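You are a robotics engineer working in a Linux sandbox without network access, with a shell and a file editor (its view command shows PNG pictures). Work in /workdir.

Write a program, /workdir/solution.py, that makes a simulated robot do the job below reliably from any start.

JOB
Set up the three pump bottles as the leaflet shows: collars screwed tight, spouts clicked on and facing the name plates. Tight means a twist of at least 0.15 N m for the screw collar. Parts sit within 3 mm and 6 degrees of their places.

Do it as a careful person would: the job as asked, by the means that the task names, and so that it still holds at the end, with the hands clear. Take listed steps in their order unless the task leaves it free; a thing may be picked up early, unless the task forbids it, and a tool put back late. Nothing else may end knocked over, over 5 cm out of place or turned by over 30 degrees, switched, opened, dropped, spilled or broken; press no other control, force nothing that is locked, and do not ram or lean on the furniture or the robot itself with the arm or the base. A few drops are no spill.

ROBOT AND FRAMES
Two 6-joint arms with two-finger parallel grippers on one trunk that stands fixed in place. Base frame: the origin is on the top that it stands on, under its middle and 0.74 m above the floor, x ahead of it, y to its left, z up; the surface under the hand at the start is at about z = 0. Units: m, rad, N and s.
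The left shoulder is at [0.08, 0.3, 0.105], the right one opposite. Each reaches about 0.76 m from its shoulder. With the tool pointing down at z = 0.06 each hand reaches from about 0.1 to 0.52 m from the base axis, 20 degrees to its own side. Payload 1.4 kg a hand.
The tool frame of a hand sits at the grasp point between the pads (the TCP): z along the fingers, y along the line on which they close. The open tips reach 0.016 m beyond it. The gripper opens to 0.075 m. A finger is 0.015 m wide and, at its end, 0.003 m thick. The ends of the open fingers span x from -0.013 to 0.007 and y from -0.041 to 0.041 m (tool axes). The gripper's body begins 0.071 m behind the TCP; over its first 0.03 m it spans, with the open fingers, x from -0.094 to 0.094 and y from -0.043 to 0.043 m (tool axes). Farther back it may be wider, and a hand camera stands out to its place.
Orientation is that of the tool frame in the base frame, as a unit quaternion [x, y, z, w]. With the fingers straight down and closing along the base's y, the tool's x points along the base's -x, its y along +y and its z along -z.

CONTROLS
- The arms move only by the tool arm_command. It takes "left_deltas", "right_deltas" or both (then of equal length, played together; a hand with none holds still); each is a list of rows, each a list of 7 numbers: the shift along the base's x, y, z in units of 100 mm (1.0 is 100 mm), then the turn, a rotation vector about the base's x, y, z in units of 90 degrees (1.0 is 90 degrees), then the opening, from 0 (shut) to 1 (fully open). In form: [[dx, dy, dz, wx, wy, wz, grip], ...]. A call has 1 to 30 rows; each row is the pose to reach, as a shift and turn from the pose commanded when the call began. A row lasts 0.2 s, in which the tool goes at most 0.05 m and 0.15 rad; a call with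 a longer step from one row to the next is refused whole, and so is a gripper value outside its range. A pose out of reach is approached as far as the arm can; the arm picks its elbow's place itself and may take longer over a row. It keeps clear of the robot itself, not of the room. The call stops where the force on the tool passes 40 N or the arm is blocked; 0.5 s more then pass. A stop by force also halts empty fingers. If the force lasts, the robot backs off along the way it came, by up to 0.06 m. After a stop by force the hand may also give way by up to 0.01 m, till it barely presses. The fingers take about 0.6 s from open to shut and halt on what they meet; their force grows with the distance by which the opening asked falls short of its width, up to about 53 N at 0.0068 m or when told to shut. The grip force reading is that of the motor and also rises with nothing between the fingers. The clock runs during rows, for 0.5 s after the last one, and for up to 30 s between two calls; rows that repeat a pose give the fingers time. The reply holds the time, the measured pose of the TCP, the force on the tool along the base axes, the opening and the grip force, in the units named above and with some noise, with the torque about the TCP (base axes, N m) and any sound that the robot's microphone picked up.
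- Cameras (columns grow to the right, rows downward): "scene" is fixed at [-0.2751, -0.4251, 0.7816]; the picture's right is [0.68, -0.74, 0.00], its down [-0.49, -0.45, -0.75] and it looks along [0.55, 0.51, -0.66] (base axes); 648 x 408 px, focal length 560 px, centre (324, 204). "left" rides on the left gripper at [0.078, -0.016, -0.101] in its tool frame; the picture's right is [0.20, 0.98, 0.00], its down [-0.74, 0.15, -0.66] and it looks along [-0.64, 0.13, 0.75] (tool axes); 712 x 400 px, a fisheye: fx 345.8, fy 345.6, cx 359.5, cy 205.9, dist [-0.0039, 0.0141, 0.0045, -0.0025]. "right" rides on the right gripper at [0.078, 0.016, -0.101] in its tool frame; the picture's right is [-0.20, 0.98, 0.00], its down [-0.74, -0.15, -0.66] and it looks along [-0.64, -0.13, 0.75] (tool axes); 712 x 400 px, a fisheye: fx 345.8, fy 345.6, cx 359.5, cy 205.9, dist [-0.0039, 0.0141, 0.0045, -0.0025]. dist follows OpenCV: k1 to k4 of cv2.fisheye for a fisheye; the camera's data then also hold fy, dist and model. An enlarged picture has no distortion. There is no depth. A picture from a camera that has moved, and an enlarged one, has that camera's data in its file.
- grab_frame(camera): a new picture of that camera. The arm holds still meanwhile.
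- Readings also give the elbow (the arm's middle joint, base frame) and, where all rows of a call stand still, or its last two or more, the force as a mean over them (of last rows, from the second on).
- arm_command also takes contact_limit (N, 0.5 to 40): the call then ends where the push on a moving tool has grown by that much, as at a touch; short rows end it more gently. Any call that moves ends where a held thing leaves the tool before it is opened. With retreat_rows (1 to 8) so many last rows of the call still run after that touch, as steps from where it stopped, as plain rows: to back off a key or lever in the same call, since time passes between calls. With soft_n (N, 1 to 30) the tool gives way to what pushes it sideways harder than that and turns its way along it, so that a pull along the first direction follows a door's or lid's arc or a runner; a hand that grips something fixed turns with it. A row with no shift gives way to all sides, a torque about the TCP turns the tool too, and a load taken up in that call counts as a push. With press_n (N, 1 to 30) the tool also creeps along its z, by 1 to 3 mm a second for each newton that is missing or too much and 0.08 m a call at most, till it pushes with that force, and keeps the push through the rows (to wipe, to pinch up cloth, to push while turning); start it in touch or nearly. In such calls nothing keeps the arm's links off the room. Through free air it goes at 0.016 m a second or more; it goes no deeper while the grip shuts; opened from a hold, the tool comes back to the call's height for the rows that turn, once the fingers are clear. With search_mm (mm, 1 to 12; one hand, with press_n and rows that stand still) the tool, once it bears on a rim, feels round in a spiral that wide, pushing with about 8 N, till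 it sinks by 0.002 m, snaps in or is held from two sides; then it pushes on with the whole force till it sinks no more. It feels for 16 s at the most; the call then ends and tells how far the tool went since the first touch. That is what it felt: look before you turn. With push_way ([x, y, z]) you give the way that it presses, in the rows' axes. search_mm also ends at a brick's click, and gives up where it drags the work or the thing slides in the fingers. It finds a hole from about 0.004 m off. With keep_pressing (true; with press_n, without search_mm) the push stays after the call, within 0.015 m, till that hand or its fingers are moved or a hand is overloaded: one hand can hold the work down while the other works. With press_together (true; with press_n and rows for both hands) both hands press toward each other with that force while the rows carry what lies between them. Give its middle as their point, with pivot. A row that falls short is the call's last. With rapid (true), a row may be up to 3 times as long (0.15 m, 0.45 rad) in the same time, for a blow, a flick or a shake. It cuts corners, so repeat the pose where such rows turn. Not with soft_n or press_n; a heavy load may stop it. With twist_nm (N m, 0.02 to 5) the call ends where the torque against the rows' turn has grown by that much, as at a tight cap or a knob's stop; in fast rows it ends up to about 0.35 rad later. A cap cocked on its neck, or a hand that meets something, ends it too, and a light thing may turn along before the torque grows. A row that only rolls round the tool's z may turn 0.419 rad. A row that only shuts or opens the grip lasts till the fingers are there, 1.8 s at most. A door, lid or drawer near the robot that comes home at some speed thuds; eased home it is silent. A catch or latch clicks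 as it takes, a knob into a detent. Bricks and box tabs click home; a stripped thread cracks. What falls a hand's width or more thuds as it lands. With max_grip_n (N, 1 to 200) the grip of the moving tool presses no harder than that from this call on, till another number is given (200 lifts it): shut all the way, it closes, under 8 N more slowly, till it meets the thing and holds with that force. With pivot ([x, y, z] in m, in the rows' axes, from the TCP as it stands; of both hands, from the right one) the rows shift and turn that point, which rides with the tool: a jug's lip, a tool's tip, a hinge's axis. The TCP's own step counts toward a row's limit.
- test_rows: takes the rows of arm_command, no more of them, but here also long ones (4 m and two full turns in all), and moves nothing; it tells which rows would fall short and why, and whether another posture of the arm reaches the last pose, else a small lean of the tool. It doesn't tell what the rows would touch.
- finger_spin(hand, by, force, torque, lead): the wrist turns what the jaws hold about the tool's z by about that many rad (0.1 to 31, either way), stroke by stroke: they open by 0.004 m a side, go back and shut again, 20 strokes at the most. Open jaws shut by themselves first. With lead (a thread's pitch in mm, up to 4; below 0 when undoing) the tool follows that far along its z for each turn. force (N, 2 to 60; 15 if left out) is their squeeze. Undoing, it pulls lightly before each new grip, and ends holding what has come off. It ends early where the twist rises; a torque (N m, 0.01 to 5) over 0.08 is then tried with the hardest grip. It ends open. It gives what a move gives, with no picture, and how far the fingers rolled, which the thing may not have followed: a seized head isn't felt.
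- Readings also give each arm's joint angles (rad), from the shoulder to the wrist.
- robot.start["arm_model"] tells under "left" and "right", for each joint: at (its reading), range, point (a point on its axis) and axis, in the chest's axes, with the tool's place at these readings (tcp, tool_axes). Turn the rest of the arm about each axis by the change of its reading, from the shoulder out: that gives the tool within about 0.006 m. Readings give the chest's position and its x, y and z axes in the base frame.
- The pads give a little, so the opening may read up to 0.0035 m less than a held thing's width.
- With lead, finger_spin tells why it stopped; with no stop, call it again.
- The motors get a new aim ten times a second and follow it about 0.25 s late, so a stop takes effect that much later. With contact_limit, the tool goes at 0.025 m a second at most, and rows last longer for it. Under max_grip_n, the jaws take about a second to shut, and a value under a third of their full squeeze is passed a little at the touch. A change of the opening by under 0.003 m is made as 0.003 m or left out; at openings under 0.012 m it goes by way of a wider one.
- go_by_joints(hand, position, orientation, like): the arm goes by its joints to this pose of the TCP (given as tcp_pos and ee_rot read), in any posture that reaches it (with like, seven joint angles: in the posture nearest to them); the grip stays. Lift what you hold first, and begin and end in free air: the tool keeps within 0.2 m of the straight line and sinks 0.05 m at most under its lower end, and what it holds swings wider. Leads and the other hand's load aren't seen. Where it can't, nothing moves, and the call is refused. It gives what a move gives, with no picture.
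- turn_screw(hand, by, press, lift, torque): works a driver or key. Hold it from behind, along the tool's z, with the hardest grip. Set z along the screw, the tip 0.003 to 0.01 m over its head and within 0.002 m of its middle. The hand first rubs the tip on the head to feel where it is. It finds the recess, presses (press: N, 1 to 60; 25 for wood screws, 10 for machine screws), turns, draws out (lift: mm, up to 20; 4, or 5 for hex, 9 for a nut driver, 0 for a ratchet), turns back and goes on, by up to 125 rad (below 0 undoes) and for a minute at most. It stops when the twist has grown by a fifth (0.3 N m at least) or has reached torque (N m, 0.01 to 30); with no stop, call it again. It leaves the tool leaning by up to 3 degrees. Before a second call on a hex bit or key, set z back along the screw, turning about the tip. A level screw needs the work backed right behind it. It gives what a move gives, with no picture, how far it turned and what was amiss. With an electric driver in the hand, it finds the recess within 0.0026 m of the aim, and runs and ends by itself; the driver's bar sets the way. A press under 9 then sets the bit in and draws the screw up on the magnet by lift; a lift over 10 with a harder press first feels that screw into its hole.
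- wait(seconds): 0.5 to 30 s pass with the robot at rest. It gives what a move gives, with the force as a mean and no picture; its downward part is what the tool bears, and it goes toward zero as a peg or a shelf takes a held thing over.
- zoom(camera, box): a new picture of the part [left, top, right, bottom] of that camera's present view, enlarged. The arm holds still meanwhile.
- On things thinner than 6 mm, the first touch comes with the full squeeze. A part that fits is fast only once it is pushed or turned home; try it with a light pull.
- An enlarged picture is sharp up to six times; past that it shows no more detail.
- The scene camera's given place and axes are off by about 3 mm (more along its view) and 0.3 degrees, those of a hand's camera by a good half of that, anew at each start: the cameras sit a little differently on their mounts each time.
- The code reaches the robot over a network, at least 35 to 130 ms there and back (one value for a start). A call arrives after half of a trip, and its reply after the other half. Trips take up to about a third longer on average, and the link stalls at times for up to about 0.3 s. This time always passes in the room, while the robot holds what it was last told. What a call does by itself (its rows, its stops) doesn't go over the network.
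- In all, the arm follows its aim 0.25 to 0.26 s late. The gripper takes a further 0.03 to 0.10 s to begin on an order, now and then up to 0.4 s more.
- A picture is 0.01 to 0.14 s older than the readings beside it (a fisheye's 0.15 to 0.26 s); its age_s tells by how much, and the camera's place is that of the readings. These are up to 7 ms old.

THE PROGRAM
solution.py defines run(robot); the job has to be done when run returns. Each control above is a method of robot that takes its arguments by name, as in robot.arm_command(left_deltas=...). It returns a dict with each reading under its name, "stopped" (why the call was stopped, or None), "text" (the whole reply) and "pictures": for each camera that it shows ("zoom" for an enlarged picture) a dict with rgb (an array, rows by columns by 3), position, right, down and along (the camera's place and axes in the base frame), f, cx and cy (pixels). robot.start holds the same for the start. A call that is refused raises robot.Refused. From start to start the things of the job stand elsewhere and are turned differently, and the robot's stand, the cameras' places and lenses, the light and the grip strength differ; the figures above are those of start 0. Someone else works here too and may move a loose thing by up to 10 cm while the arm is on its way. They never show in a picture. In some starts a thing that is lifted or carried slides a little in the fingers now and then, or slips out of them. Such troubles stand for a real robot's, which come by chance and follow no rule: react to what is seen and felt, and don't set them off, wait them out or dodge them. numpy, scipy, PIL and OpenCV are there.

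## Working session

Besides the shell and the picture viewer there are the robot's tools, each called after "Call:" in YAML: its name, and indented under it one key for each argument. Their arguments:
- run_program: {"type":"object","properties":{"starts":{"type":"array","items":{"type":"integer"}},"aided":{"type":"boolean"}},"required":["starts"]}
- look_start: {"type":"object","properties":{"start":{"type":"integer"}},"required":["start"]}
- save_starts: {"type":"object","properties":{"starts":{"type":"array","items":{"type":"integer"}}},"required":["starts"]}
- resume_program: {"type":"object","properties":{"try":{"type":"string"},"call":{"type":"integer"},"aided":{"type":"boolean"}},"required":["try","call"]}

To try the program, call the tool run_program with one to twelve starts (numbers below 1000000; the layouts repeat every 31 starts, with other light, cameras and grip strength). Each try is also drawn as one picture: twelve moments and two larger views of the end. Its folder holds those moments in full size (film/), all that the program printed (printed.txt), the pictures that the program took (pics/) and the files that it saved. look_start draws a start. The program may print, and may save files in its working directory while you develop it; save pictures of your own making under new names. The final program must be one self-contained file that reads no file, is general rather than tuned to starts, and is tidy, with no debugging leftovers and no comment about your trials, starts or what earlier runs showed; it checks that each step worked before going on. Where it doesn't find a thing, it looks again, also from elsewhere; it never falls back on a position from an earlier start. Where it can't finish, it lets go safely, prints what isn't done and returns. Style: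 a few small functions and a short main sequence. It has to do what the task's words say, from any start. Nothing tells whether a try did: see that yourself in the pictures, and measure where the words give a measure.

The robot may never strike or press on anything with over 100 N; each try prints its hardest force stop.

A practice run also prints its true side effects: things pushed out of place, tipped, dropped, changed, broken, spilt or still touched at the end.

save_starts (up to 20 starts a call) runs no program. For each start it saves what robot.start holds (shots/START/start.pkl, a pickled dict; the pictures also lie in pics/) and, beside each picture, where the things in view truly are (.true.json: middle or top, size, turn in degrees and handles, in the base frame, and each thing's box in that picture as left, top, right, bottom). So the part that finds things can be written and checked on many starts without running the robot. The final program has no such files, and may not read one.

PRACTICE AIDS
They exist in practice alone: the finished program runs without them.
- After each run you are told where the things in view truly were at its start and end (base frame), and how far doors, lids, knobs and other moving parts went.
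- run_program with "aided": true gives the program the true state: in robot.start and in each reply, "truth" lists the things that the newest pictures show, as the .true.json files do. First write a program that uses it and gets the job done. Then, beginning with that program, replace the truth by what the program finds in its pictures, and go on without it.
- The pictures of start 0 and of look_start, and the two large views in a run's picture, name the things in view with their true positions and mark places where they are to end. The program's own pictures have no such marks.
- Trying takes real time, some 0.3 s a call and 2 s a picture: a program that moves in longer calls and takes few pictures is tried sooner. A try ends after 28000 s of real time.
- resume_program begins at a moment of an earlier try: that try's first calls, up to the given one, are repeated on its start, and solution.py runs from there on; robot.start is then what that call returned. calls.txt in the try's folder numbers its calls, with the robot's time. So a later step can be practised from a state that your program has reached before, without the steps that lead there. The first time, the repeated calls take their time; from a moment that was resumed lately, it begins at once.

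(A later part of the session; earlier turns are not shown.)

```bash
cd /workdir; cat src/f_world* src/g_motion*
```

```text
# ---------------------------------------------------------------- what is where

TINTS = {'blue': (-.25, .27), 'cream': (.08, -.16), 'red': (.65, -.15)}
ON_TABLE, LOOSE, SURPRISE = doubt(8, .05, .05, 5), doubt(3, 1, .3, 4), doubt(4, 4, .8, .8)


class Trouble(Exception):
    """A step did not work, maybe since a thing is missing."""

    def __init__(self, text, missing=None):
        super().__init__(text)
        self.missing = missing


class World:
    def __init__(self, robot):
        self.robot, self.belief, self.rng = robot, Belief(), np.random.default_rng(0)
        self.arms = [Arm(self.belief, robot.start, name) for name in ('left', 'right')]
        self.scene = Frame(self.belief, None, camera_pose(robot.start['pictures']['scene']), doubt(3, 5, .3, .3))
        self.lenses = {name: Picture(data) for name, data in robot.start['pictures'].items()}
        self.tray, self.rack, self.leaflet = self.things = [
            Thing(self.belief, name, shape) for name, shape in (('tray', TRAY), ('rack', RACK), ('leaflet', LEAFLET))]
        self.bottles, self.pumps, self.collars, self.spouts, self.plates = kinds = [
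            [Thing(self.belief, name, shape) for _ in POCKETS] for name, shape in
            (('bottle', BOTTLE), ('pump', PUMP), ('collar', COLLAR), ('spout', SPOUT), ('name plate', PLATE))]
        self.things += sum(kinds, [])
        for pump, hole, plate, slot in zip(self.pumps, RACK_HOLES, self.plates, RACK_SLOTS):
            pump.put(self.rack, hole, doubt(.7, .3, .5, 0))
            plate.put(self.rack, slot, doubt(.6, .3, 1.5, 1))

    def known(self):
        return [thing for thing in self.things if thing.known()]

    def lost(self):
        return [thing for thing in self.things if thing.rest is None]

    def solids(self, *without):
        solids = POLE + [solid for thing in self.known() if thing not in without for solid in thing.solids()]
        return solids + [(self.tray.pose() @ place, size) for place, size in NEIGHBOURS * self.tray.known()]

    def region(self):
        """Low and high corner of the table's part where the things of the job may be."""
        return TABLE + self.tray.pose()[:2, 3] if self.tray.known() else np.array([[.05, -.55], [.55, .45]])

    def shoot(self, arm=None, point=None, radius=.05):
        """A picture from an arm's camera or the scene's, enlarged around a point if one is given."""
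        name, camera = (arm.name, arm.camera) if arm else ('scene', self.scene)
        lens = self.lenses[name]
        if point is None:
            data = self.robot.grab_frame(camera=name)['pictures'][name]
        else:
            spot = apply(inv(camera.pose()), point[None])
            half = np.clip(radius * lens.f / norm(spot), 60 if arm else 34, 195) * np.array([1 if arm else 1.588, 1])
            centre = lens.project(spot)[0].clip(half, lens.size - half)
            data = self.robot.zoom(camera=name, box=np.r_[centre - half, centre + half].tolist())['pictures']['zoom']
        picture = Picture(data)
        aim = inv((arm.read_pose if arm else np.eye(4)) @ camera.rest) @ camera_pose(data)
        picture.arm, picture.pose = arm, lambda X=None: camera.pose(X) @ aim
        self.block_view(picture)
        table = apply(inv(picture.pose()), lattice(self.region(), .015))
        table = table[picture.sees(table)]
        if point is None and len(table) > 300:
            lens.white = np.median(picture.tints(table), 0)
        picture.white = lens.white
        return picture

    def block_view(self, picture, thing=None):
        balls = np.vstack([arm.balls(arm.q, arm.width) for arm in self.arms if thing not in arm.fingers])
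        picture.block(inv(picture.pose()), self.solids(thing), balls)

    def measure(self, picture, thing, slack=np.zeros(6)):
        """Fit the thing and take that in if it agrees.  True, False, or None where too little of it shows."""
        if not picture.inside(apply(thing.seen_from(picture)(), thing.shape.edges[::7, :3])).any():
            return None
        T, J = self.belief.linear(thing.seen_from(picture))
        self.block_view(picture, thing)
        extra = J[:, thing.block] * slack
        fit = picture.fit(partial(picture.visible, thing.shape), T, J @ self.belief.P @ J.T + extra @ extra.T)
        self.note(picture, thing, T, J, slack, fit)
        if fit is None or fit.agreement < (.65 if slack.any() else .5):
            return False if fit and fit.shown > .4 else None
        thing.loosen(slack)
        self.belief.fuse(J, fit.H, fit.b)
        if fit.shown > .4 and np.any(picture.white) and thing.shape in (BOTTLE, PLATE):
            thing.tints.append(np.median(picture.tints(apply(thing.seen_from(picture)(), thing.shape.balls[:, :3])), 0))
        return True

    def align(self, picture):
        """Find a hand camera's pose from all things at once, which is safer than from any one."""
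        arm, anchor, edges = picture.arm, self.tray.pose(), []
        for thing in self.known():
            if thing is not arm.held:
                self.block_view(picture, thing)
                seen, place = picture.visible(thing.shape, thing.seen_from(picture)(), 100)[0], inv(anchor) @ thing.pose()
                edges.append(np.c_[apply(place, seen[:, :3]), seen[:, 3:6] @ place[:3, :3].T])
        edges = np.vstack(edges)
        T, J = self.belief.linear(self.tray.seen_from(picture))
        S, slack = J @ self.belief.P @ J.T, J[:, arm.wobble] * SURPRISE
        fit = picture.fit(lambda T: (edges[picture.inside(apply(T, edges[:, :3]))], 1), T, S + slack @ slack.T)
        self.note(picture, self.tray, T, J, SURPRISE, fit)
        if fit and fit.agreement > .55:
            if fit.twist @ np.linalg.solve(np.eye(6) + fit.H @ S, fit.H @ fit.twist) > 30:
                self.belief.fade(arm.wobble, 1, SURPRISE)
            self.belief.fuse(J, fit.H, fit.b)

    def note(self, *a):
        pass

    def look(self, arm=None, point=None, radius=.05):
        """Refine everything from a new picture, which keeps for each thing whether it was there."""
        picture = self.shoot(arm, point, radius)
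        if arm and point is None and self.tray.known():
            self.align(picture)
        things = (arm.fingers if arm else []) + [thing for thing in self.known() if thing is not self.leaflet]
        picture.found = {thing: self.measure(picture, thing) for thing in things}
        return picture

    def candidates(self, picture, shape, region):
        """Free places where the picture shows the shape, as (merit, pose), best first."""
        self.block_view(picture)
        view, ranked = inv(picture.pose()), []
        for T in picture.scan(shape, view, region):
            J = self.belief.linear(lambda X: inv(picture.pose(X)) @ T)[1] * (not self.tray.known())
            fit = picture.fit(partial(picture.visible, shape), view @ T, J @ self.belief.P @ J.T + np.diag(LOOSE ** 2))
            if fit and fit.shown > .4 and (shape is LEAFLET or gaps(placed(T, shape.balls), self.solids()).min() > -.008):
                ranked.append((fit.agreement * min(1, fit.shown + .3), T @ moved(fit.twist * [1, 1, 0, 0, 0, 1])))
        return sorted(ranked, key=lambda candidate: -candidate[0])

    def identify(self, arm, point):
        """Take an enlarged picture of the place and see which of the lost parts is there."""
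        picture, best = self.shoot(arm, point, .06), (.7, None, None)
        for thing in {thing.shape: thing for thing in self.lost() if isinstance(thing.shape, Part)}.values():
            for agreement, T in self.candidates(picture, thing.shape, point[:2] + [[-.02], [.02]])[:1]:
                best = (agreement, T, thing) if agreement > best[0] else best
        if best[2]:
            best[2].put(None, best[1], ON_TABLE)
            self.measure(picture, best[2])

    def discover(self, picture):
        """Search the picture for all that is lost, the big things first."""
        for thing, needed in (self.tray, .76), (self.rack, .8), (self.leaflet, .62):
            if not thing.known() and (thing is self.tray or self.tray.known()):
                region = self.tray.pose()[:2, 3] + [[.12, -.15], [.26, .15]] if thing is self.leaflet else self.region()
                for merit, T in self.candidates(picture, thing.shape, region)[:1]:
                    if merit > needed:
                        thing.put(None, T, ON_TABLE)
                        self.measure(picture, thing)
        for shape in BOTTLE, COLLAR, SPOUT:
            def wanted():
                return all(isinstance(thing.shape, Part) for thing in self.lost()) and shape in [thing.shape for thing in self.lost()]
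            for merit, T in self.candidates(picture, shape, self.region()) if wanted() else []:
                if merit > .45 and wanted() and gaps(placed(T, shape.balls), self.solids()).min() > -.008:
                    self.identify(picture.arm, apply(T, shape.middle[None])[0])

    def covered(self, picture, points):
        """Where a small part would have shown whole in the picture."""
        self.block_view(picture)
        view = inv(picture.pose())
        near = norm(apply(view, points), axis=1) < 2 * picture.pose()[2, 3]
        return near & np.all([picture.sees(apply(view, points + .012 * side)) for side in FACES[:16:4]], 0)

    @staticmethod
    def by_colour(things):
        """The three things in the order of the pockets."""
        return min(itertools.permutations(things), key=lambda order: sum(
            norm(np.median(thing.tints, 0) - TINTS[colour]) ** 2 for colour, thing in zip(POCKETS, order) if thing.tints))


# ---------------------------------------------------------------- moving without touching

PARKED = np.array([-1, -.3, 1.7, 1.2, np.pi / 2, 0])
BACK = .045


class Mover(World):
    snapped = False

    def take_in(self, reply):
        self.reply = reply
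        self.snapped |= 'snap' in reply['text']
        for arm in self.arms:
            arm.read(reply)

    def jump(self, arm):
        """Go to the parking place by the joints, which also makes the commanded pose known."""
        T = arm.fk(PARKED)
        orientation = Rotation.from_matrix(T[:3, :3]).as_quat().tolist()
        self.take_in(self.robot.go_by_joints(hand=arm.name, position=T[:3, 3].tolist(), orientation=orientation))
        arm.command, arm.adrift = PARKED, False

    def unfold(self):
        """Both hands rise out of their start, open and park."""
        rows = np.c_[np.linspace(.125, 1, 8)[:, None] ** [1, 1, 1, 1, 2, 1] * [0, 0, 1.3, 0, -.4, 0], np.ones(8)].tolist()
        self.take_in(self.robot.arm_command(left_deltas=rows, right_deltas=rows))
        for arm in self.arms:
            self.jump(arm)

    def send(self, arm, commands, **options):
        """Play joint commands, one to a row."""
        for part in np.array_split(commands, (len(commands) + 29) // 30):
            start, T = arm.fk(arm.command), arm.fk(part)
            turns = twist(T @ inv(start))[:, 3:] / (90 * DEG)
            rows = np.c_[(T - start)[:, :3, 3] * 10, turns, np.full(len(part), arm.opening / OPEN)].tolist()
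            self.take_in(self.robot.arm_command(**{arm.name + '_deltas': rows}, **options))
            arm.command = part[-1]
            if self.reply['stopped'] or 'out of reach' in self.reply['text']:
                arm.command, arm.adrift = arm.q, True
            if self.reply['stopped']:
                raise Trouble(self.reply['stopped'])

    def drive(self, arm, path, speed=.85, push=0, **options):
        """Make the readings follow a closely spaced path.

        Pictures are older than their readings, so the last rows let the arm come to rest."""
        strides, commands = arm.strides(path), path + arm.lags(path) + arm.give(path, push)
        count = int(strides.sum() / speed) + 3
        pace = np.cumsum(np.minimum(np.arange(count) + 1, count - np.arange(count)).clip(0, 3))
        commands = np.vstack([arm.command, resampled(commands, strides, pace / pace[-1]).clip(*arm.range.T)])
        for _ in range(4):
            long = np.flatnonzero(arm.strides(commands) > .98)
            commands = np.insert(commands, long + 1, (commands[long] + commands[long + 1]) / 2, 0)
        self.send(arm, np.vstack([commands[1:]] + [commands[-1]] * 3), **options)

    def glide(self, arm, *poses, speed=.4, **options):
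        """Bring the tool truly along straight lines through the poses, the first of which is near."""
        tools = line(poses)
        path = arm.joints_for(tools)
        if arm.margin(path).min() < 0:
            raise Trouble('out of reach')
        path = arm.joints_for(tools, arm.lags(np.vstack([np.linspace(arm.q, path[0], 8), path]))[8:])
        self.drive(arm, np.vstack([np.linspace(arm.q, path[0], 8), path]), speed, **options)

    def lift(self, arm, height=BACK):
        """Raise the tool straight up, by that much or as far as the arm can."""
        tools = raised(arm.pose(), np.linspace(0, height, 21))
        reachable = np.cumprod(arm.margin(arm.joints_for(tools)) > .5 * DEG).sum()
        if reachable > 1:
            self.glide(arm, tools[0], tools[reachable - 1], speed=.3)

    def nudge(self, arm, step, rows=3):
        """Turn some joints a little, and leave the others stuck where they are."""
        way, rest, friction = np.sign(step), arm.q + arm.give(arm.q), arm.friction(arm.q)
        lag = arm.command - rest
        lag = np.where(step, way * (way * lag).clip(friction, 1.5 * friction), lag * [1, 1, .4, .4, .4, .4])
        goal = (rest + step + lag).clip(*arm.range.T)
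        self.send(arm, arm.command + np.linspace(0, 1 + 2 / rows, rows + 3)[1:, None].clip(0, 1) * (goal - arm.command))

    def settle(self, arm, goal, tip, tolerance, hover=0):
        """Bring a frame that rides with the tool to an upright goal, or that high over it on the shoulder's arc.

        Each joint that moves stops a little at random, so as few as will do are nudged.  True if none was."""
        for nudges in range(6):
            tools = arm.true_links(arm.q + 1e-5 * np.eye(7, 6, -1), arm.command - arm.q)[-1]
            errors = twist(inv(goal) @ tools @ tip)
            arc = (errors[2] - errors[0]) / (errors[2, 2] - errors[0, 2]) * [1, 1, 0, 1, 1, 1]
            errors = (errors - errors[:, 2:3] * arc - [0, 0, hover, 0, 0, 0]) / tolerance
            J = (errors[1:] - errors[0]).T / 1e-5 * np.array(list(itertools.product([0, 1], repeat=6)))[:, None]
            steps = -np.linalg.pinv(J) @ errors[0] * J.any(1)
            left = ((errors[0] + (J @ steps[..., None])[..., 0]) ** 2).sum(1) + ((J * SCATTER) ** 2).sum((1, 2))
            left += 2 * J.any((1, 2)) + (steps ** 2).sum(1) / (2 * DEG) ** 2
            best = np.where(arm.margin(arm.q + steps) > 0, left, np.inf).argmin()
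            if best == 0:
                break
            self.nudge(arm, steps[best])
        return nudges == 0

    def sink(self, arm, depth):
        """Lower the tool with the shoulder alone, which keeps it on a known arc."""
        self.nudge(arm, -depth / arm.jacobian(arm.q)[2, 1] * np.eye(6)[1], 6)

    def relax(self, arm):
        """Stop pressing on anything."""
        command = arm.q + arm.lags(arm.q[None])[0] + arm.give(arm.q)
        if norm(command - arm.command) > .5 * DEG:
            self.send(arm, np.linspace(arm.command, command, 5)[1:])

    def press(self, arm, push):
        """Push down with that force."""
        goal = arm.q + arm.give(arm.q, push)
        self.send(arm, arm.command + np.linspace(0, 1.5, 7)[1:, None].clip(0, 1) * (goal - arm.command))

    def grip(self, arm, opening, force=60):
        self.relax(arm)
        arm.opening = opening
        self.send(arm, arm.command[None], max_grip_n=force)

    def obstacles(self, arm, *without):
        limbs = self.arms[arm is self.arms[0]].balls(PARKED, OPEN)[:40]
        return self.solids(arm.held, *without) + [(pose(ball[:3]), ball[[3, 3, 3, 3]]) for ball in limbs]

    @staticmethod
    def crowding(arm, q, width, solids, room, load=()):
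        """For each posture, how far things intrude on the room wanted around the arm, and the least gap."""
        balls = arm.balls(q, width, load)
        own, moving = balls[..., None, :7:2, :], balls[..., 5:, :]
        gap = np.minimum(gaps(moving, solids), moving[..., 2] - moving[..., 3])
        to_own = norm(moving[..., 12:, None, :3] - own[..., :3], axis=-1) - own[..., 3]
        gap[..., 12:] = np.minimum(gap[..., 12:], to_own.min(-1) - moving[..., 12:, 3])
        size = moving[..., 3].clip(0, .02)
        return (np.maximum(1 - gap / (room + size), 0) ** 2).sum(-1), (gap - .2 * size).min(-1)

    def park(self, arm):
        if arm.adrift:
            self.drive(arm, self.route(arm, PARKED + [.1, .1, 0, 0, 0, 0]))
            self.jump(arm)
        elif norm(arm.q - PARKED) > .2:
            self.drive(arm, self.route(arm, PARKED))

    def travel(self, arm, goal):
        """Go to a posture, with the other arm parked."""
        self.park(self.arms[arm is self.arms[0]])
        if arm.adrift:
            self.park(arm)
        self.drive(arm, self.route(arm, goal))

    def route(self, arm, goal):
        """The best of many paths to a posture."""
        load = [placed(arm.held.seen_from(arm)(), arm.held.shape.balls)] if arm.held else []
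        solids, best = self.obstacles(arm), (np.inf, 0, None)
        lifts = np.array(list(itertools.product([0, .12, .3, .55], repeat=2)))[..., None] * [0, -1, 0, 0, 0, 0]
        for spread in 0, .15, .3, .3, .5, .5:
            vias = (np.array([arm.q, goal]) + lifts + self.rng.normal(0, spread, lifts.shape)).clip(*(arm.range + [.03, -.03]).T)
            routes = [np.array([arm.q, *pair, goal]) for pair in vias]
            lengths = np.array([norm(np.diff(route, axis=0) * [1.5, 1.5, 1.5, 1, 1, .7], axis=1) for route in routes])
            paths = np.array([resampled(*both, np.linspace(0, 1, 91)) for both in zip(routes, lengths)])
            crowd, gap = self.crowding(arm, paths[:, 2::3], max(arm.width, arm.opening), solids, .018, load)
            costs = lengths.sum(1) * (1 + 2 * crowd.mean(1)) + 1000 * np.maximum(.003 - gap.min(1), 0)
            best = min(best, *zip(costs, gap.min(1), paths), key=lambda route: route[0])
            if best[1] > .003:
                break
        if best[1] < -.004:
            raise Trouble('no clear way')
        return best[2]

    def view(self, arms, points):
        """Send one of the arms to where its camera sees the points best, and return that arm."""
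        options = []
        for arm in arms:
            reach, swing, height, roll, tilt = self.rng.uniform([.1, -2, .16, -1.5, -.3], [.5, 2, .3, 1.5, .7], (3000, 5)).T
            q = arm.ik(at(*arm.points[0, :2], yaw=swing) @ at(reach, 0, height) @ pointing(roll, tilt))
            q, lens = q[arm.margin(q) > .1], self.lenses[arm.name]
            views = inv(arm.true_links(q, 0)[-1] @ arm.camera.rest)
            spots = apply(views, thinned(points, 200))
            worth = np.minimum(1, .35 / norm(spots, axis=-1)) ** 2 * (abs(lens.project(spots) - [356, 160]) < [290, 130]).all(-1)
            ranked = np.argsort(-worth.sum(1))[:120]
            ranked = ranked[self.crowding(arm, q[ranked], OPEN, self.obstacles(arm), .02)[1] > .04]
            for k in ranked[:30]:
                lens.block(views[k], self.solids(), arm.balls(q[k], OPEN))
                options.append(((worth[k] * lens.sees(spots[k])).sum(), arm, q[k]))
        _, arm, q = max(options, key=lambda option: option[0])
        self.travel(arm, q)
        return arm

    def ease(self, arm, thing, tools, rise, least=0):
        """The cost of gripping or releasing the thing at each tool pose; infinite where the arm can't."""
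        q = arm.joints_for(raised(tools[..., None, :, :], np.array([0, .2, .5, 1]) * max(rise, BACK)))
        margin, costs = arm.margin(q).min(-1), np.full(tools.shape[:-2], np.inf)
        good = margin > 3 * DEG
        if good.any():
            crowd, gap = self.crowding(arm, q[good], thing.shape.gape, self.obstacles(arm, thing), .006)
            tilt, reach = np.arccos(-tools[good, 2, 2].clip(-1, 1)), norm(tools[good, :2, 3] - arm.points[0, :2], axis=-1)
            costs[good] = np.where(gap.min(-1) > least, .3 * crowd.sum(-1) + 2 * tilt ** 2 + 4 * reach ** 2
                                   + 2 * np.maximum(1 - margin[good] / .25, 0) ** 2, np.inf)
        return costs
```

```bash
cd /workdir; cat src/h_task* src/i_job*
```

```text
# ---------------------------------------------------------------- handling parts

class Seat(collections.namedtuple('Seat', 'parent rest clear gates')):
    """Where a part belongs on its parent, and the height over that at which it is well clear.

    Each gate is the height of a rim that it has to pass, how deep it then sinks, and its play there."""

    def pose(self, height=0):
        return raised(self.parent.pose() @ self.rest if self.parent else self.rest, height)


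TRIES = (0, 0), (0, 0), (1, 0), (-1, 0), (0, 1), (0, -1), (2, 0), (-2, 0), (1, 1), (-1, -1), (1, -1), (-1, 1)
PITCH, SCREWED, TIGHT = .003, .0928, .21


class Worker(Mover):
    def survey(self):
        """Find everything, and let each arm learn its errors from views of the tray."""
        self.discover(self.shoot())
        self.unfold()
        self.search(self.things[:3])
        for arm, thing in itertools.product(self.arms, (self.tray, self.rack)):
            self.look(self.view([arm], thing.halo()))
        self.search(self.things)

    def search(self, wanted):
        """Look from ever new places until none of these things is lost."""
        unseen = []
        for _ in range(14):
            if all(thing.known() for thing in wanted):
                return
            if len(unseen) < 8:
                unseen = lattice(self.region(), .015, .01)
                bases = [(at(*arm.points[0]), np.array([.04, .04, .1, .04])) for arm in self.arms]
                unseen = unseen[gaps(np.c_[unseen, unseen[:, 2]], self.solids() + bases) > .005]
                picture = self.look()
            else:
                picture = self.look(self.view(self.arms, unseen))
            self.discover(picture)
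            unseen = unseen[~self.covered(picture, unseen)]
        raise Trouble(f'found no {self.lost()[0].name}')

    def costs(self, thing, T, rise=0):
        """The cost of each arm's grasps of the thing if it stood at T."""
        return np.array([self.ease(arm, thing, T @ thing.shape.grasps, rise) for arm in self.arms])

    def choose(self, thing, here, there):
        """The least cost of a move between places with these costs, with its arm and grasp."""
        total = here + (there.min(-1, keepdims=True) if thing.shape.symmetric else there)
        total += .5 * np.array([norm(arm.q - PARKED) < .2 for arm in self.arms])[:, None, None]
        k, *grasp = np.unravel_index(total.argmin(), total.shape)
        return total.min(), self.arms[k], thing.shape.grasps[tuple(grasp)]

    def ends(self, thing, seat):
        return self.costs(thing, thing.pose() @ thing.shape.lean, thing.shape.rise), self.costs(thing, seat.pose(), seat.clear)

    def plan(self, thing, seat):
        return self.choose(thing, *self.ends(thing, seat))

    def spare_seats(self, thing):
        """Some free places where the thing could stand: a plate in the rack, the rest on the table."""
        if thing.shape is PLATE:
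            seats = [Seat(self.rack, slot, .025, [(.01, .006, .001)]) for slot in RACK_SLOTS]
            return [seat for seat in seats if all(norm(plate.middle() - seat.pose()[:3, 3]) > .04 for plate in self.plates if plate is not thing)]
        spots = lattice(self.tray.pose()[:2, 3] + [[-.2, -.25], [.12, .25]], .02, .02)
        spots = self.rng.permutation(spots[gaps(np.c_[spots, np.full(len(spots), .06)], self.solids(thing)) > 0])
        return [Seat(None, at(x, y, 0, self.rng.uniform(0, 2 * np.pi)), .02, []) for x, y, _ in spots[:100]]

    def stopover(self, thing, seat):
        """A place where the thing can be taken up anew, in a way that suits the seat."""
        here, there = self.ends(thing, seat)

        def cost(spare):
            put, taken = self.costs(thing, spare.pose()), self.costs(thing, spare.pose() @ thing.shape.lean)
            return self.choose(thing, here, put)[0] + self.choose(thing, taken, there)[0]
        return min(self.spare_seats(thing), key=cost)

    def spot(self, arm, thing):
        """Measure the thing with the arm's camera.  False if it isn't about where it should be."""
        for point in None, thing.middle():
            picture = self.look(arm, point, .07)
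            if picture.found[thing] or self.measure(picture, thing, doubt(8, 1, 1, 10)):
                return True
        return False

    def inspect(self, arm, thing):
        if not self.spot(arm, thing):
            raise Trouble(f'the {thing.name} is not where it was', thing)

    def approach(self, arm, thing, grasp):
        """Bring the open fingers around the thing."""
        arm.opening = thing.shape.gape
        self.travel(arm, arm.joints_for(raised(thing.pose() @ grasp, BACK)))
        self.inspect(arm, thing)
        self.look(arm, thing.middle(), .07)
        self.glide(arm, arm.pose(), raised(thing.pose() @ grasp, .7 * BACK), thing.pose() @ grasp, speed=.25)

    def clasp(self, arm, thing, grasp, force):
        """Centre the fingers on the thing and shut them."""
        shape = thing.shape
        for _ in range(3):
            self.inspect(arm, thing)
            if self.settle(arm, thing.pose() @ shape.centre, inv(grasp) @ shape.centre, doubt(.8, .7, 1, 1.5)):
                break
        self.grip(arm, 0, force)
        if abs(arm.width - shape.width + .001) > .004:
            raise Trouble(f'no hold on the {thing.name}')

    def pick(self, arm, thing, grasp):
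        """Lift the thing.  It then rides with the hand, which has centred and squared it."""
        shape = thing.shape
        self.approach(arm, thing, shape.lean @ grasp)
        self.clasp(arm, thing, shape.lean @ grasp, shape.force)
        arm.held, thing.rest = thing, thing.rest @ shape.lean
        thing.attach(arm, doubt(1, .5, 1, 2))
        square = shape.centre @ at(yaw=np.arctan2(-grasp[0, 1], grasp[1, 1]))
        self.belief.pin(lambda X: inv(square) @ grasp @ thing.seen_from(arm)(X) @ square,
                        np.array([1, .3 * MM, 1, .4 * DEG, 1, .5 * DEG if shape is BOTTLE else 1]))
        self.look(arm, thing.middle(), .06)
        self.lift(arm, shape.rise)

    def check_hold(self, arm, jolt=1):
        """Measure how the held thing sits in the fingers, where its foot may have shifted by some mm."""
        thing = arm.held
        thing.loosen(jolt * doubt(.3, .3, min(2, .06 / thing.shape.centre[2, 3]), .5))
        picture = self.look(arm, thing.middle(), .07)
        if not picture.found[thing] and not self.measure(picture, thing, doubt(4, 4, 8, 5)):
            raise Trouble(f'the {thing.name} has slipped')

    def aim(self, arm, seat, height):
        """The tool pose that holds the thing at that height over its seat."""
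        return seat.pose(height) @ inv(arm.held.seen_from(arm)())

    def height(self, arm, seat):
        return (inv(seat.pose()) @ arm.held.pose())[2, 3]

    def carry(self, arm, seat):
        """Take the held thing over its seat, turned as suits the arm best.  Returns the seat so turned."""
        thing = arm.held
        self.check_hold(arm)
        costs = self.ease(arm, thing, seat.pose() @ thing.shape.turns @ inv(thing.seen_from(arm)()), seat.clear, -.003)
        if np.isinf(costs.min()):
            raise Trouble('out of reach')
        seat = seat._replace(rest=seat.rest @ thing.shape.turns[costs.argmin()])
        self.travel(arm, arm.joints_for(self.aim(arm, seat, seat.clear)))
        found = self.look(arm).found
        if seat.parent and not any(found[other] for other in found if other.base() is seat.parent.base()):
            self.inspect(arm, seat.parent.base())
        self.check_hold(arm)
        return seat

    def line_up(self, arm, seat, rim, tolerance, offset):
        """Hold the thing just over the rim.  The offset is along the tool's tilt and across it."""
        self.glide(arm, arm.pose(), self.aim(arm, seat, rim + .006), speed=.2)
        shift = pose(apply(at(yaw=heading(arm.pose())), np.array([[*offset, 0]]))[0])
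        self.look(None, seat.pose(rim)[:3, 3], .06)
        for _ in range(3):
            self.check_hold(arm, .15)
            if self.settle(arm, shift @ seat.pose(rim), arm.held.seen_from(arm)(), tolerance, .004):
                break

    def enter(self, arm, seat, rim, depth, play):
        """Let the held thing sink that deep past the rim, trying all around if it is blocked."""
        tolerance = doubt(play / MM / 3, 1.5, 1, 5 if arm.held.shape in (PUMP, COLLAR) else 1)
        for offset in np.array(TRIES) * play:
            self.line_up(arm, seat, rim, tolerance, offset)
            for _ in range(2):
                if self.height(arm, seat) > rim - .7 * depth:
                    self.sink(arm, self.height(arm, seat) - rim + depth)
            self.check_hold(arm)
            if self.height(arm, seat) < rim - depth / 2:
                return
        raise Trouble(f'the {arm.held.name} does not go in')

    def lower(self, arm, seat):
        """Let the held thing down on its seat."""
        for _ in range(6):
            height = self.height(arm, seat)
            if height < .002:
                return
            self.glide(arm, arm.pose(), self.aim(arm, seat, max(height - .04, 0)), speed=.2)
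            self.check_hold(arm)
        raise Trouble(f'the {arm.held.name} does not go down')

    def click(self, arm):
        for push in range(10, 40, 5):
            if not self.snapped:
                self.press(arm, push)
        if not self.snapped:
            raise Trouble('the spout does not click on')

    def release(self, arm, seat):
        thing, arm.held = arm.held, None
        self.grip(arm, thing.shape.gape - .003)
        thing.put(seat.parent, seat.rest, doubt(1, .7, .5, 2))
        self.lift(arm)
        self.inspect(arm, thing)

    def move(self, thing, seat):
        """Take the thing to the seat."""
        if thing.parent not in self.arms:
            cost, arm, grasp = self.plan(thing, seat)
            if np.isinf(cost):
                raise Trouble(f'the {thing.name} is out of reach')
            self.pick(arm, thing, grasp)
        arm, self.snapped = thing.parent, False
        seat = self.carry(arm, seat)
        for gate in seat.gates:
            self.enter(arm, seat, *gate)
        if thing.shape is SPOUT and seat.parent:
            self.click(arm)
        else:
            self.lower(arm, seat)
        self.release(arm, seat)

    def longest_stroke(self, collar):
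        """The arm that can turn the collar farthest in one go, and its grasps in clockwise order."""
        circles = COLLAR.centre @ pointing(np.arange(270, -270, -10) * DEG, TILTS[4:9, None]) @ at(z=-.007)
        strokes = [(arm, run[2:-1]) for arm in self.arms for circle in circles
                   for run in np.split(circle, np.flatnonzero(np.isinf(self.ease(arm, collar, collar.pose() @ circle, 0))))]
        return max(strokes, key=lambda stroke: len(stroke[1]))

    def stroke(self, arm, collar, grasps):
        """Turn the collar through the grasps and swing back.  True if it resisted with a tight twist."""
        self.clasp(arm, collar, grasps[0], 45)
        drops = PITCH * np.arange(len(grasps)) / 36
        tools, tight = raised(collar.pose() @ grasps, -drops), False
        try:
            self.glide(arm, *tools, speed=np.clip(len(grasps) / 15, .4, .9), push=2, twist_nm=TIGHT)
        except Trouble as stop:
            tight = 'torque grew' in str(stop)
            if not tight:
                raise
        reached = norm(twist(inv(tools) @ arm.pose())[:, 3:], axis=1).argmin()
        self.grip(arm, COLLAR.gape)
        collar.rest = at(z=max(collar.rest[2, 3] - drops[reached], SCREWED))
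        collar.loosen(doubt(0, .4))
        collar.parent.loosen(doubt(.5, 0, 0, 1.5))
        self.tray.loosen(doubt(.5, 0, 0, .3))
        self.glide(arm, arm.pose(), *collar.pose() @ grasps[reached::-1], speed=.9)
        return tight

    def screw(self, collar, bottle):
        """Run the collar down in long strokes, then in short ones until two grips in a row find it tight."""
        def gap():
            return collar.seen_from(bottle)()[2, 3] - SCREWED
        collar.put(bottle, at(z=SCREWED + gap()), doubt(.2, .5, .3))
        arm, grasps = self.longest_stroke(collar)
        if len(grasps) < 5:
            raise Trouble('the collar is out of reach')
        self.approach(arm, collar, grasps[0])
        tight = False
        for _ in range(10 + 100 // len(grasps)):
            count = 4 if tight else max(6, int(gap() / PITCH * 36) - 3)
            was_tight, tight = tight, self.stroke(arm, collar, grasps[:count])
            if was_tight and tight:
                self.inspect(arm, collar)
                if gap() < .0015:
                    return self.lift(arm)
        raise Trouble('the collar does not get tight')
# ---------------------------------------------------------------- the job

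class Job(Worker):
    def __init__(self, robot):
        super().__init__(robot)
        self.seated = {}

    def seat(self, shape, colour):
        y = POCKETS[colour] * MM
        if shape is BOTTLE:
            return Seat(self.tray, at(.014, y, .008), .041, [(.0257, .008, .002)])
        if shape is PLATE:
            return Seat(self.tray, at(-.037, y, .022), .027, [(.0117, .006, .001)])
        if shape is PUMP:
            return Seat(self.seated[BOTTLE, colour], at(z=.016), .103, [(.088, .007, .004)])
        pump = self.seated[PUMP, colour]
        if shape is COLLAR:
            return Seat(pump, at(z=.083), .056, [(.026, .008, .003), (.007, .006, .001)])
        return Seat(pump, at(z=.114, yaw=heading(self.tray.seen_from(pump)()) + np.pi), .025, [(.01, .008, .001)])

    def open_pairs(self, things):
        """Each of the things that isn't seated, with the colour of each free seat that it may take."""
        shape = things[0].shape
        pairs = zip(self.by_colour(things), POCKETS) if shape in (BOTTLE, PLATE) else itertools.product(things, POCKETS)
        return [(thing, colour) for thing, colour in pairs
                if thing not in self.seated.values() and (shape, colour) not in self.seated]

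    def install(self, things):
        """Seat the one of the things that is easiest to seat, and return the colour of its seat."""
        self.search(self.things)
        shape = things[0].shape

        def cost(pair):
            return -1 if pair[0].parent in self.arms else self.plan(pair[0], self.seat(shape, pair[1]))[0]
        thing, colour = min(self.open_pairs(things), key=cost)
        if np.isinf(cost((thing, colour))):
            self.move(thing, self.stopover(thing, self.seat(shape, colour)))
        self.move(thing, self.seat(shape, colour))
        self.seated[shape, colour] = thing
        return colour

    def recover(self, trouble):
        """Get the hands into free air, and find out about what went missing."""
        for arm in self.arms:
            thing = arm.held
            if thing and arm.width < thing.shape.width - .005:
                thing.lose()
                arm.held = None
            if arm.held:
                self.relax(arm)
                self.lift(arm, thing.shape.rise)
            elif norm(arm.q - PARKED) > .2:
                self.grip(arm, min(max(arm.opening, arm.width + .012), OPEN))
                self.lift(arm)
        if trouble.missing and trouble.missing.known():
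            self.verify(trouble.missing)

    def verify(self, thing):
        """Look for a missing thing from a good place.  What isn't there, it or what bears it, is lost."""
        arm = self.view([arm for arm in self.arms if arm.held] or self.arms, thing.halo())
        for suspect in thing.base(), thing:
            if not self.spot(arm, suspect):
                return suspect.lose()

    def insist(self, step, *arguments):
        last = None
        for _ in range(6):
            try:
                if last:
                    self.recover(last)
                return step(*arguments)
            except Trouble as trouble:
                print('Trouble:', trouble)
                last = trouble
        raise last

    def tighten(self, colour):
        self.search(self.things)
        self.screw(self.seated[COLLAR, colour], self.seated[BOTTLE, colour])

    def assemble(self, things):
        for _ in POCKETS:
            colour = self.insist(self.install, things)
            if things is self.collars:
                self.insist(self.tighten, colour)
```

```bash
cd /workdir; cat dev.py x10.py x12.py tail.py build.sh show.sh brief.sh ed.py
```

```text
# ---- dev harness
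import pickle, time, traceback, os, faulthandler, sys
T_BEGIN = time.time()
def watchdog(seconds=150):
    sys.stdout.flush(); faulthandler.dump_traceback_later(seconds, exit=True, file=sys.__stderr__)
    if time.time() - T_BEGIN > 3600: raise SystemExit('dev time limit')
np.set_printoptions(precision=2, suppress=True, linewidth=200)
U6 = np.array([MM] * 3 + [DEG] * 3)
class Spy:
    first, log = True, []
    def __init__(s, robot): s.r, s.start, s.Refused, s.n, s.truth, s.t = robot, robot.start, robot.Refused, 0, [], 0
    def __getattr__(s, name):
        def call(**k):
            watchdog(1500 if s.first else 300); s.first = False; s.n += 1; r = getattr(s.r, name)(**k); watchdog(); s.t = r.get('time', s.t)
            if r.get('pictures') and 'truth' in r: s.truth = r['truth']
            if 'twist_nm' in k: h = 'left' if 'left_deltas' in k else 'right'; s.twisted = r[h + '_ft_torque'][2], r[h + '_gripper_force']
            s.log.append((s.n, name, k, {a: b for a, b in r.items() if a not in ('pictures', 'text')}))
            extra = [l for l in r['text'].split('\n') if not l.startswith(('time', 'left_', 'right_', 'chest', 'left joints allow', 'right joints allow'))]
            if extra and name not in ('zoom', 'grab_frame'): print(f'   [{s.n} {name}]', ' | '.join(extra)[:400])
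            return r
        return call
class Dev(Job):
    notes = []
    def say(s, *a):
        print(f'{s.robot.n:4d} {s.robot.t:6.1f}', *[(x / U6).round(1) if isinstance(x, np.ndarray) and x.shape == (6,) else x for x in a])
    def note(s, picture, thing, T, J, slack, fit):
        if fit: s.notes.append((thing, fit, slack.any()))
    def look(s, arm=None, point=None, radius=.05):
        s.notes.clear(); T0 = arm.pose() if arm else None
        p = super().look(arm, point, radius)
        print(f'{s.robot.n:4d}   look', arm.name[0] if arm else 's', 'w' if point is None else 'z', (twist(inv(T0) @ arm.pose()) / U6).round(1) if arm else '',
              ' '.join(f"{t.name[:2]}{f.agreement*100:.0f}{'' if p.found.get(t) else '?' if p.found.get(t) is None else '!'}" for t, f, _ in s.notes))
        s.overlay(p); return p
    def overlay(s, p):
        I = p.data['rgb'][..., ::-1].copy()
        for th in (p.arm.fingers if p.arm else []) + s.known():
            T = inv(p.pose()) @ th.pose()
            if not p.inside(apply(T, th.shape.edges[::7, :3])).any(): continue
            s.block_view(p, th); E, _ = p.visible(th.shape, T, 150)
            for u in (p.outline(E, T)[0] if len(E) else []): cv2.circle(I, tuple(int(x) for x in (u * 8).round()), 6, (0, 255, 0), -1, cv2.LINE_AA, 3)
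        cv2.imwrite(f'o{s.robot.n:04d}.jpg', I)
    def identify(s, arm, point):
        n = len(s.lost()); before = s.lost(); super().identify(arm, point)
        s.say('identify', (point / MM).round(), [t.name for t in before if t.rest is not None])
    def pick(s, arm, thing, g):
        s.say('PICK', thing.name, (thing.pose()[:3, 3] / MM).round(), arm.name, 'tilt', round(np.arccos(-g[2, 2].clip(-1, 1)) / DEG), 'cpu', round(time.process_time()))
        super().pick(arm, thing, g)
    def clasp(s, arm, thing, grasp, force):
        try: super().clasp(arm, thing, grasp, force)
        finally: s.say('  clasp', twist(inv(thing.pose() @ grasp) @ arm.pose()), f'w {arm.width / MM:.1f}')
    def line_up(s, arm, seat, rim, tolerance, offset):
        super().line_up(arm, seat, rim, tolerance, offset); s.say('  lined', offset / MM, twist(inv(seat.pose(rim)) @ arm.held.pose()), s.truly(arm.held))
    def enter(s, arm, seat, rim, depth, play):
        try: super().enter(arm, seat, rim, depth, play)
        finally: s.say('  entered', twist(inv(seat.pose(rim)) @ arm.held.pose()), s.truly(arm.held))
    def lower(s, arm, seat):
        try: super().lower(arm, seat)
        finally: s.say('  lowered', twist(inv(seat.pose()) @ arm.held.pose()), s.felt(arm))
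    def press(s, arm, push):
        super().press(arm, push); s.say('  press', push, s.felt(arm))
    def release(s, arm, seat):
        thing = arm.held
        try: super().release(arm, seat)
        finally:
            if thing.known(): s.say('  SITS', thing.name, twist(inv(seat.pose()) @ thing.pose()), s.truly(thing))
    def stroke(s, arm, collar, grasps):
        t = super().stroke(arm, collar, grasps)
        s.say('  stroke', arm.name[0], len(grasps), t, 'Tz/grip', s.robot.twisted, f'gap {(collar.seen_from(collar.parent)()[2, 3] - SCREWED) / MM:.1f}', s.truly(collar)); return t
    def truly(s, th):
        c = th.middle()
        ts = [t for t in s.robot.truth if th.name.split()[-1] in t['name']]
        if not ts: return ''
        t = min(ts, key=lambda t: norm(np.array(t['centre']) - c))
        return f"| TRUE {(np.array(t['centre']) / MM).round()} foot {t['foot_top_z'][0] * 1e3:.0f} yaw {t['yaw']:.0f} tilt {t['tilt']} est {(c / MM).round()[:2]}"
    def insist(s, step, *a):
        s.say('STEP', step.__name__); r = super().insist(step, *a); s.save(str(s.robot.n)); return r
    def recover(s, trouble):
        s.say('  RECOVER', [f'{f.name}:{f.lineno}' for f in traceback.extract_tb(trouble.__traceback__)][1:]); super().recover(trouble)
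    def compare(s, names=''):
        for t in s.robot.truth:
            c = np.array(t['centre'])
            th = min(s.known(), key=lambda th: norm(th.pose()[:2, 3] - c[:2]) + .05 * (th.name.split()[-1] not in t['name']))
            if th.name.split()[-1] in t['name'] and names in t['name'] and (c[2] > .03 or names not in ('spout', 'collar')): print('      true', t['name'], (c / MM).round(), t['foot_top_z'], 'yaw', t['yaw'], 'tilt', t['tilt'], '| est', twist(th.pose()) / U6)
    def save(s, name):
        r, s.robot = s.robot, None; frames = [None] + s.things + s.arms
        st = dict(seated={(next(i for i, t in enumerate(s.things) if t.shape is k[0]), k[1]): s.things.index(v) for k, v in s.seated.items()}, start=r.start, x=s.belief.x, P=s.belief.P, white={k: l.white for k, l in s.lenses.items()},
                  things=[(next(i for i, f in enumerate(frames) if f is t.parent), t.rest, t.tints) for t in s.things],
                  arms=[(a.q, a.command, a.adrift, a.opening, a.width, a.read_pose, next(i for i, f in enumerate(frames) if f is a.held), [f.rest for f in a.fingers]) for a in s.arms])
        s.robot = r; pickle.dump(st, open(f'ck_{name}.pkl', 'wb')); s.say('CHECKPOINT', name)
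    @classmethod
    def load(cls, robot, path, n=0):
        st = pickle.load(open(path, 'rb')); spy = Spy(robot); spy.start = st['start']; spy.n = n; s = cls(spy); frames = [None] + s.things + s.arms
        s.belief.x, s.belief.P = st['x'], st['P']
        for k, w in st['white'].items(): s.lenses[k].white = w
        for t, (i, rest, tints) in zip(s.things, st['things']): t.parent, t.rest, t.tints = frames[i], rest, tints
        for a, (a.q, a.command, a.adrift, a.opening, a.width, a.read_pose, i, fr) in zip(s.arms, st['arms']):
            a.held = frames[i]
            for f, r in zip(a.fingers, fr): f.rest = r
        s.seated = {(s.things[i].shape, c): s.things[v] for (i, c), v in st['seated'].items()}; return s
    def felt(s, arm):
        r = s.reply; w = np.r_[r.get(arm.name + '_mean force', r[arm.name + '_ft_force']), r[arm.name + '_ft_torque']]
        return f"lag {((arm.command - arm.q) / DEG).round(1)} F {w[:3].round()} w {arm.width / MM:.1f}"
    def finish(s):
        s.robot.grab_frame(camera='scene'); pickle.dump(s.robot.log, open('log.pkl', 'wb'))
        for t in s.robot.truth:
            if any(k in t['name'] for k in ('bottle', 'pump', 'collar', 'plate')): print('FINAL', t['name'], (np.array(t['centre']) / MM).round(), f"foot {t['foot_top_z'][0] * 1e3:.0f} yaw {t['yaw']:.0f} tilt {t['tilt']}")
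        s.say('END', 'cpu', round(time.process_time()), 'real', round(time.time() - T_BEGIN))
def run(robot):
    w = Dev(Spy(robot))
    try:
        w.survey(); w.save('survey')
        for things in w.bottles, w.pumps, w.collars, w.spouts, w.plates:
            w.assemble(things)
        for arm in w.arms: w.park(arm)
    except Exception:
        traceback.print_exc(file=sys.stdout)
    w.finish()
def run(robot):
    w = Dev.load(robot, '/workdir/runs/022_start7/ck_239.pkl', 239)
    try:
        w.insist(w.screw, w.seated[COLLAR, 'blue'], w.seated[BOTTLE, 'blue'])
        for _ in range(2):
            colour = w.insist(w.install, w.collars); w.insist(w.screw, w.seated[COLLAR, colour], w.seated[BOTTLE, colour])
        for things in w.spouts, w.plates:
            w.assemble(things)
        for arm in w.arms: w.travel(arm, PARKED)
    except Exception:
        traceback.print_exc(file=sys.stdout)
    print('\n' * 40)
_run = run
def run(robot):
    watchdog()
    try: _run(robot)
    finally: faulthandler.cancel_dump_traceback_later()
#!/bin/bash
# build.sh experiment.py : dev build
cd /workdir; cat src/[a-z]_*.py dev.py "$@" tail.py > solution.py; python3 -m py_compile solution.py && wc -l solution.py
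#!/bin/bash
# show.sh run [from] [count]
grep -v '   look\|identify\|CHECKPOINT\|^$' /workdir/runs/$1/printed.txt | sed 's/  */ /g; s/; the commanded pose is now the measured one//' | cut -c1-190 | awk -v a=${2:-0} '$1+0>=a{p=1} p' | head -${3:-150}
#!/bin/bash
./show.sh $1 ${2:-0} 900 | grep -v 'clasp\|STEP\|lowered\|press\|stopped in\|FINAL\|heard: snap' | sed 's/ est \[.*//; s/ cpu [0-9]*$//; s/\. / /g; s/\.\]/]/g; s/^ *\([0-9]*\) [0-9.]* /\1 /; s/TRUE //; s/\[ /[/g' | cut -c1-150
def sub(f,a,b):
    f='/workdir/src/'+f+'.py' if '.' not in f else f
    s=open(f).read(); assert s.count(a)==1,(f,a,s.count(a)); open(f,'w').write(s.replace(a,b))
def between(f,a,b,new):
    f='/workdir/src/'+f+'.py' if '.' not in f else f
    s=open(f).read(); assert s.count(a)==1,(f,a,s.count(a)); i=s.index(a); j=s.index(b,i+1) if b else len(s); open(f,'w').write(s[:i]+new+s[j:])
```

```bash
cd /workdir; ls runs/029_start0 | head -30; ./show.sh 029_start0 60 60; grep -n 'look' runs/029_start0/printed.txt | tail -22
```

```text
calls.txt
ck_67.pkl
ck_survey.pkl
film
film.png
log.pkl
o0016.jpg
o0018.jpg
o0021.jpg
o0023.jpg
o0024.jpg
o0030.jpg
o0034.jpg
o0038.jpg
o0039.jpg
o0041.jpg
o0045.jpg
o0047.jpg
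o0049.jpg
o0051.jpg
o0052.jpg
o0054.jpg
o0055.jpg
o0058.jpg
o0061.jpg
o0063.jpg
o0067.jpg
o0070.jpg
o0071.jpg
o0073.jpg
 61 127.2 entered [-0.7 1.6 -9.4 1.3 1.8 -0. ] | TRUE [355. 134. 76.] foot 22 yaw 89 tilt 3 est [353. 132.]
 63 129.9 lowered [-0.7 1.4 0.6 0.4 0.3 -0.1] lag [ 0.4 -1.8 0.9 -1.5 -0.7 0.6] F [ 8. -3. 2.] w 49.9
 67 135.3 SITS bottle [-0.7 1.2 0.9 -0.2 -0.1 -0.5] | TRUE [353. 136. 60.] foot 8 yaw 90 tilt 0 est [351. 134.]
 67 135.3 STEP install
 67 135.3 PICK bottle [ 248. -183. -0.] right tilt 20 cpu 47
 76 154.2 clasp [ 1.1 0.5 1.7 0. 0.3 -0.3] w 49.9
Trouble: the bottle has slipped
 79 157.3 RECOVER ['install:1350', 'move:1259', 'carry:1192', 'check_hold:1180']
Trouble: the bottle has slipped
 84 164.0 RECOVER ['install:1350', 'move:1259', 'carry:1201', 'check_hold:1180']
Trouble: the bottle has slipped
 87 169.3 RECOVER ['install:1350', 'move:1259', 'carry:1192', 'check_hold:1180']
Trouble: the bottle has slipped
 89 171.7 RECOVER ['install:1350', 'move:1259', 'carry:1192', 'check_hold:1180']
Trouble: the bottle has slipped
 90 171.7 RECOVER ['install:1350', 'move:1259', 'carry:1192', 'check_hold:1180']
Trouble: the bottle has slipped
Traceback (most recent call last):
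 File "solution.py", line 1512, in run
 w.assemble(things)
 ~~~~~~~~~~^^^^^^^^
 File "solution.py", line 1395, in assemble
 colour = self.insist(self.install, things)
 File "solution.py", line 1475, in insist
 s.say('STEP', step.__name__); r = super().insist(step, *a); s.save(str(s.robot.n)); return r
 ~~~~~~~~~~~~~~^^^^^^^^^^
 File "solution.py", line 1387, in insist
 raise last
 File "solution.py", line 1383, in insist
 return step(*arguments)
 File "solution.py", line 1350, in install
 self.move(thing, self.seat(shape, colour))
 ~~~~~~~~~^^^^^^^^^^^^^^^^^^^^^^^^^^^^^^^^^
 File "solution.py", line 1259, in move
 seat = self.carry(arm, seat)
 File "solution.py", line 1192, in carry
 self.check_hold(arm)
 ~~~~~~~~~~~~~~~^^^^^
 File "solution.py", line 1180, in check_hold
 raise Trouble(f'the {thing.name} has slipped')
<run_path>.Trouble: the bottle has slipped
FINAL blue square bottle [353. 136. 60.] foot 8 yaw 90 tilt 0
FINAL white pump [383. 303. 72.] foot 10 yaw 75 tilt 0
FINAL blue name plate [305. 249. 24.] foot 8 yaw -105 tilt 0
FINAL cream square bottle [351. 53. 117.] foot 65 yaw -89 tilt 2
FINAL white pump [323. 319. 72.] foot 10 yaw 75 tilt 0
FINAL cream name plate [245. 265. 24.] foot 8 yaw -105 tilt 0
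FINAL red square bottle [455. -64. 52.] foot 0 yaw -16 tilt 0
FINAL white pump [263. 335. 72.] foot 10 yaw 76 tilt 0
FINAL red name plate [365. 234. 24.] foot 8 yaw -105 tilt 0
FINAL screw collar [171. 42. 8.] foot 0 yaw 179 tilt 0
FINAL pump spout [474. 39. 11.] foot 0 yaw 159 tilt 0
FINAL screw collar [557. 340. 8.] foot 0 yaw -139 tilt 0
FINAL pump spout [220. -24. 11.] foot 0 yaw 119 tilt 0
FINAL screw collar [ 54. 170. 8.] foot 0 yaw -4 tilt 0
FINAL pump spout [ 349. -209. 11.] foot 0 yaw 90 tilt 0
FINAL bottle caddy [340. 60. 17.] foot 0 yaw -90 tilt 0
 92 171.7 END cpu 56 real 198
32:  49   look l z [ 1.8 -1.5 -0.2 -0.   0.1  0.1] fi87 fi99 tr99 bo42? bo90 bo54 co96 sp88 sp64 sp77
33:  51   look l w [-1.6  0.4 -2.2 -0.1 -0.3 -0.1] tr81 fi83 fi94 tr95 bo80 bo89 co94 sp87 sp68 sp73
34:  52   look l z [ 0.1  0.   0.3  0.  -0.  -0. ] fi87 fi97 tr90 bo88 bo89 sp87 sp67 sp68
35:  54   look s z  tr99 ra93 bo91 na100 na100
36:  55   look l z [ 0.8 -0.2  0.3  0.1  0.1 -0. ] fi87 fi97 tr83 bo86 bo91 sp85 sp69 sp71
37:  58   look l z [ 0.3 -0.2  0.1  0.  -0.1 -0. ] fi87 fi96 tr89 bo86 bo95 sp85 sp73 sp75
39:  61   look l z [ 0.1  0.3 -0.  -0.1  0.  -0. ] fi87 fi99 tr92 bo92 bo80 sp87 sp74 sp77
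41:  63   look l z [-0.1 -0.2  0.3  0.1 -0.1  0. ] fi87 fi99 tr92 bo92 bo86 sp87 sp67 sp77
43:  67   look l w [ 0.2  0.3 -0.6 -0.   0.  -0.1] tr74 fi90 fi96 tr98 bo64 bo84 bo77 co92 sp85 sp76 sp67
48:  70   look r w [-2.4 -0.7 -0.6 -0.2  0.2  0. ] tr79 fi97 fi90 tr99 bo86 bo94 sp93 sp72
49:  71   look r z [ 0.1 -0.  -0.3 -0.   0.1  0.1] fi99 fi98 bo94 sp100
50:  73   look r w [-0.1 -0.6  0.2  0.2 -0.1 -0. ] tr75 fi99 fi89 tr92 bo88 bo82 sp64
51:  75   look r w [-0.1  0.   0.   0.  -0.  -0. ] tr75 fi99 fi87 tr89 bo84 bo86 sp65
53:  77   look r z [ 0.   0.  -0.1  0.   0.   0. ] fi100 fi100 bo92
54:  79   look r z [-0.   0.  -0.1 -0.  -0.  -0. ] fi98 fi83 bo30!
57:  81   look r z [ 0.4  0.5 -0.2 -0.1  0.  -0.1] fi99 fi85 bo51 bo76
58:  83   look r w [-0.   0.1  0.   0.1  0.2  0. ] tr78 fi96 fi84 tr95 ra95 bo24! bo90 bo78 co79 sp84 na91
59:  84   look r z [ 0.2 -0.1  0.  -0.  -0.1 -0. ] fi98 fi85 tr95 bo40! bo85 bo81
62:  87   look r z [ 1.   0.8  0.1  0.   0.1 -0.1] fi98 fi81 tr96 bo48! bo77 bo96
65:  89   look r z [-0.6  0.6 -0.2 -0.1 -0.1  0. ] fi98 fi84 tr97 bo47! bo77 bo95
68:  90   look r z [ 0.2 -0.   0.   0.  -0.  -0. ] fi98 fi83 tr79 bo46! bo52 bo89
71:  91   look r z [ 0.1  0.  -0.  -0.  -0.  -0. ] fi98 fi84 tr82 bo47! bo50! bo89
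```

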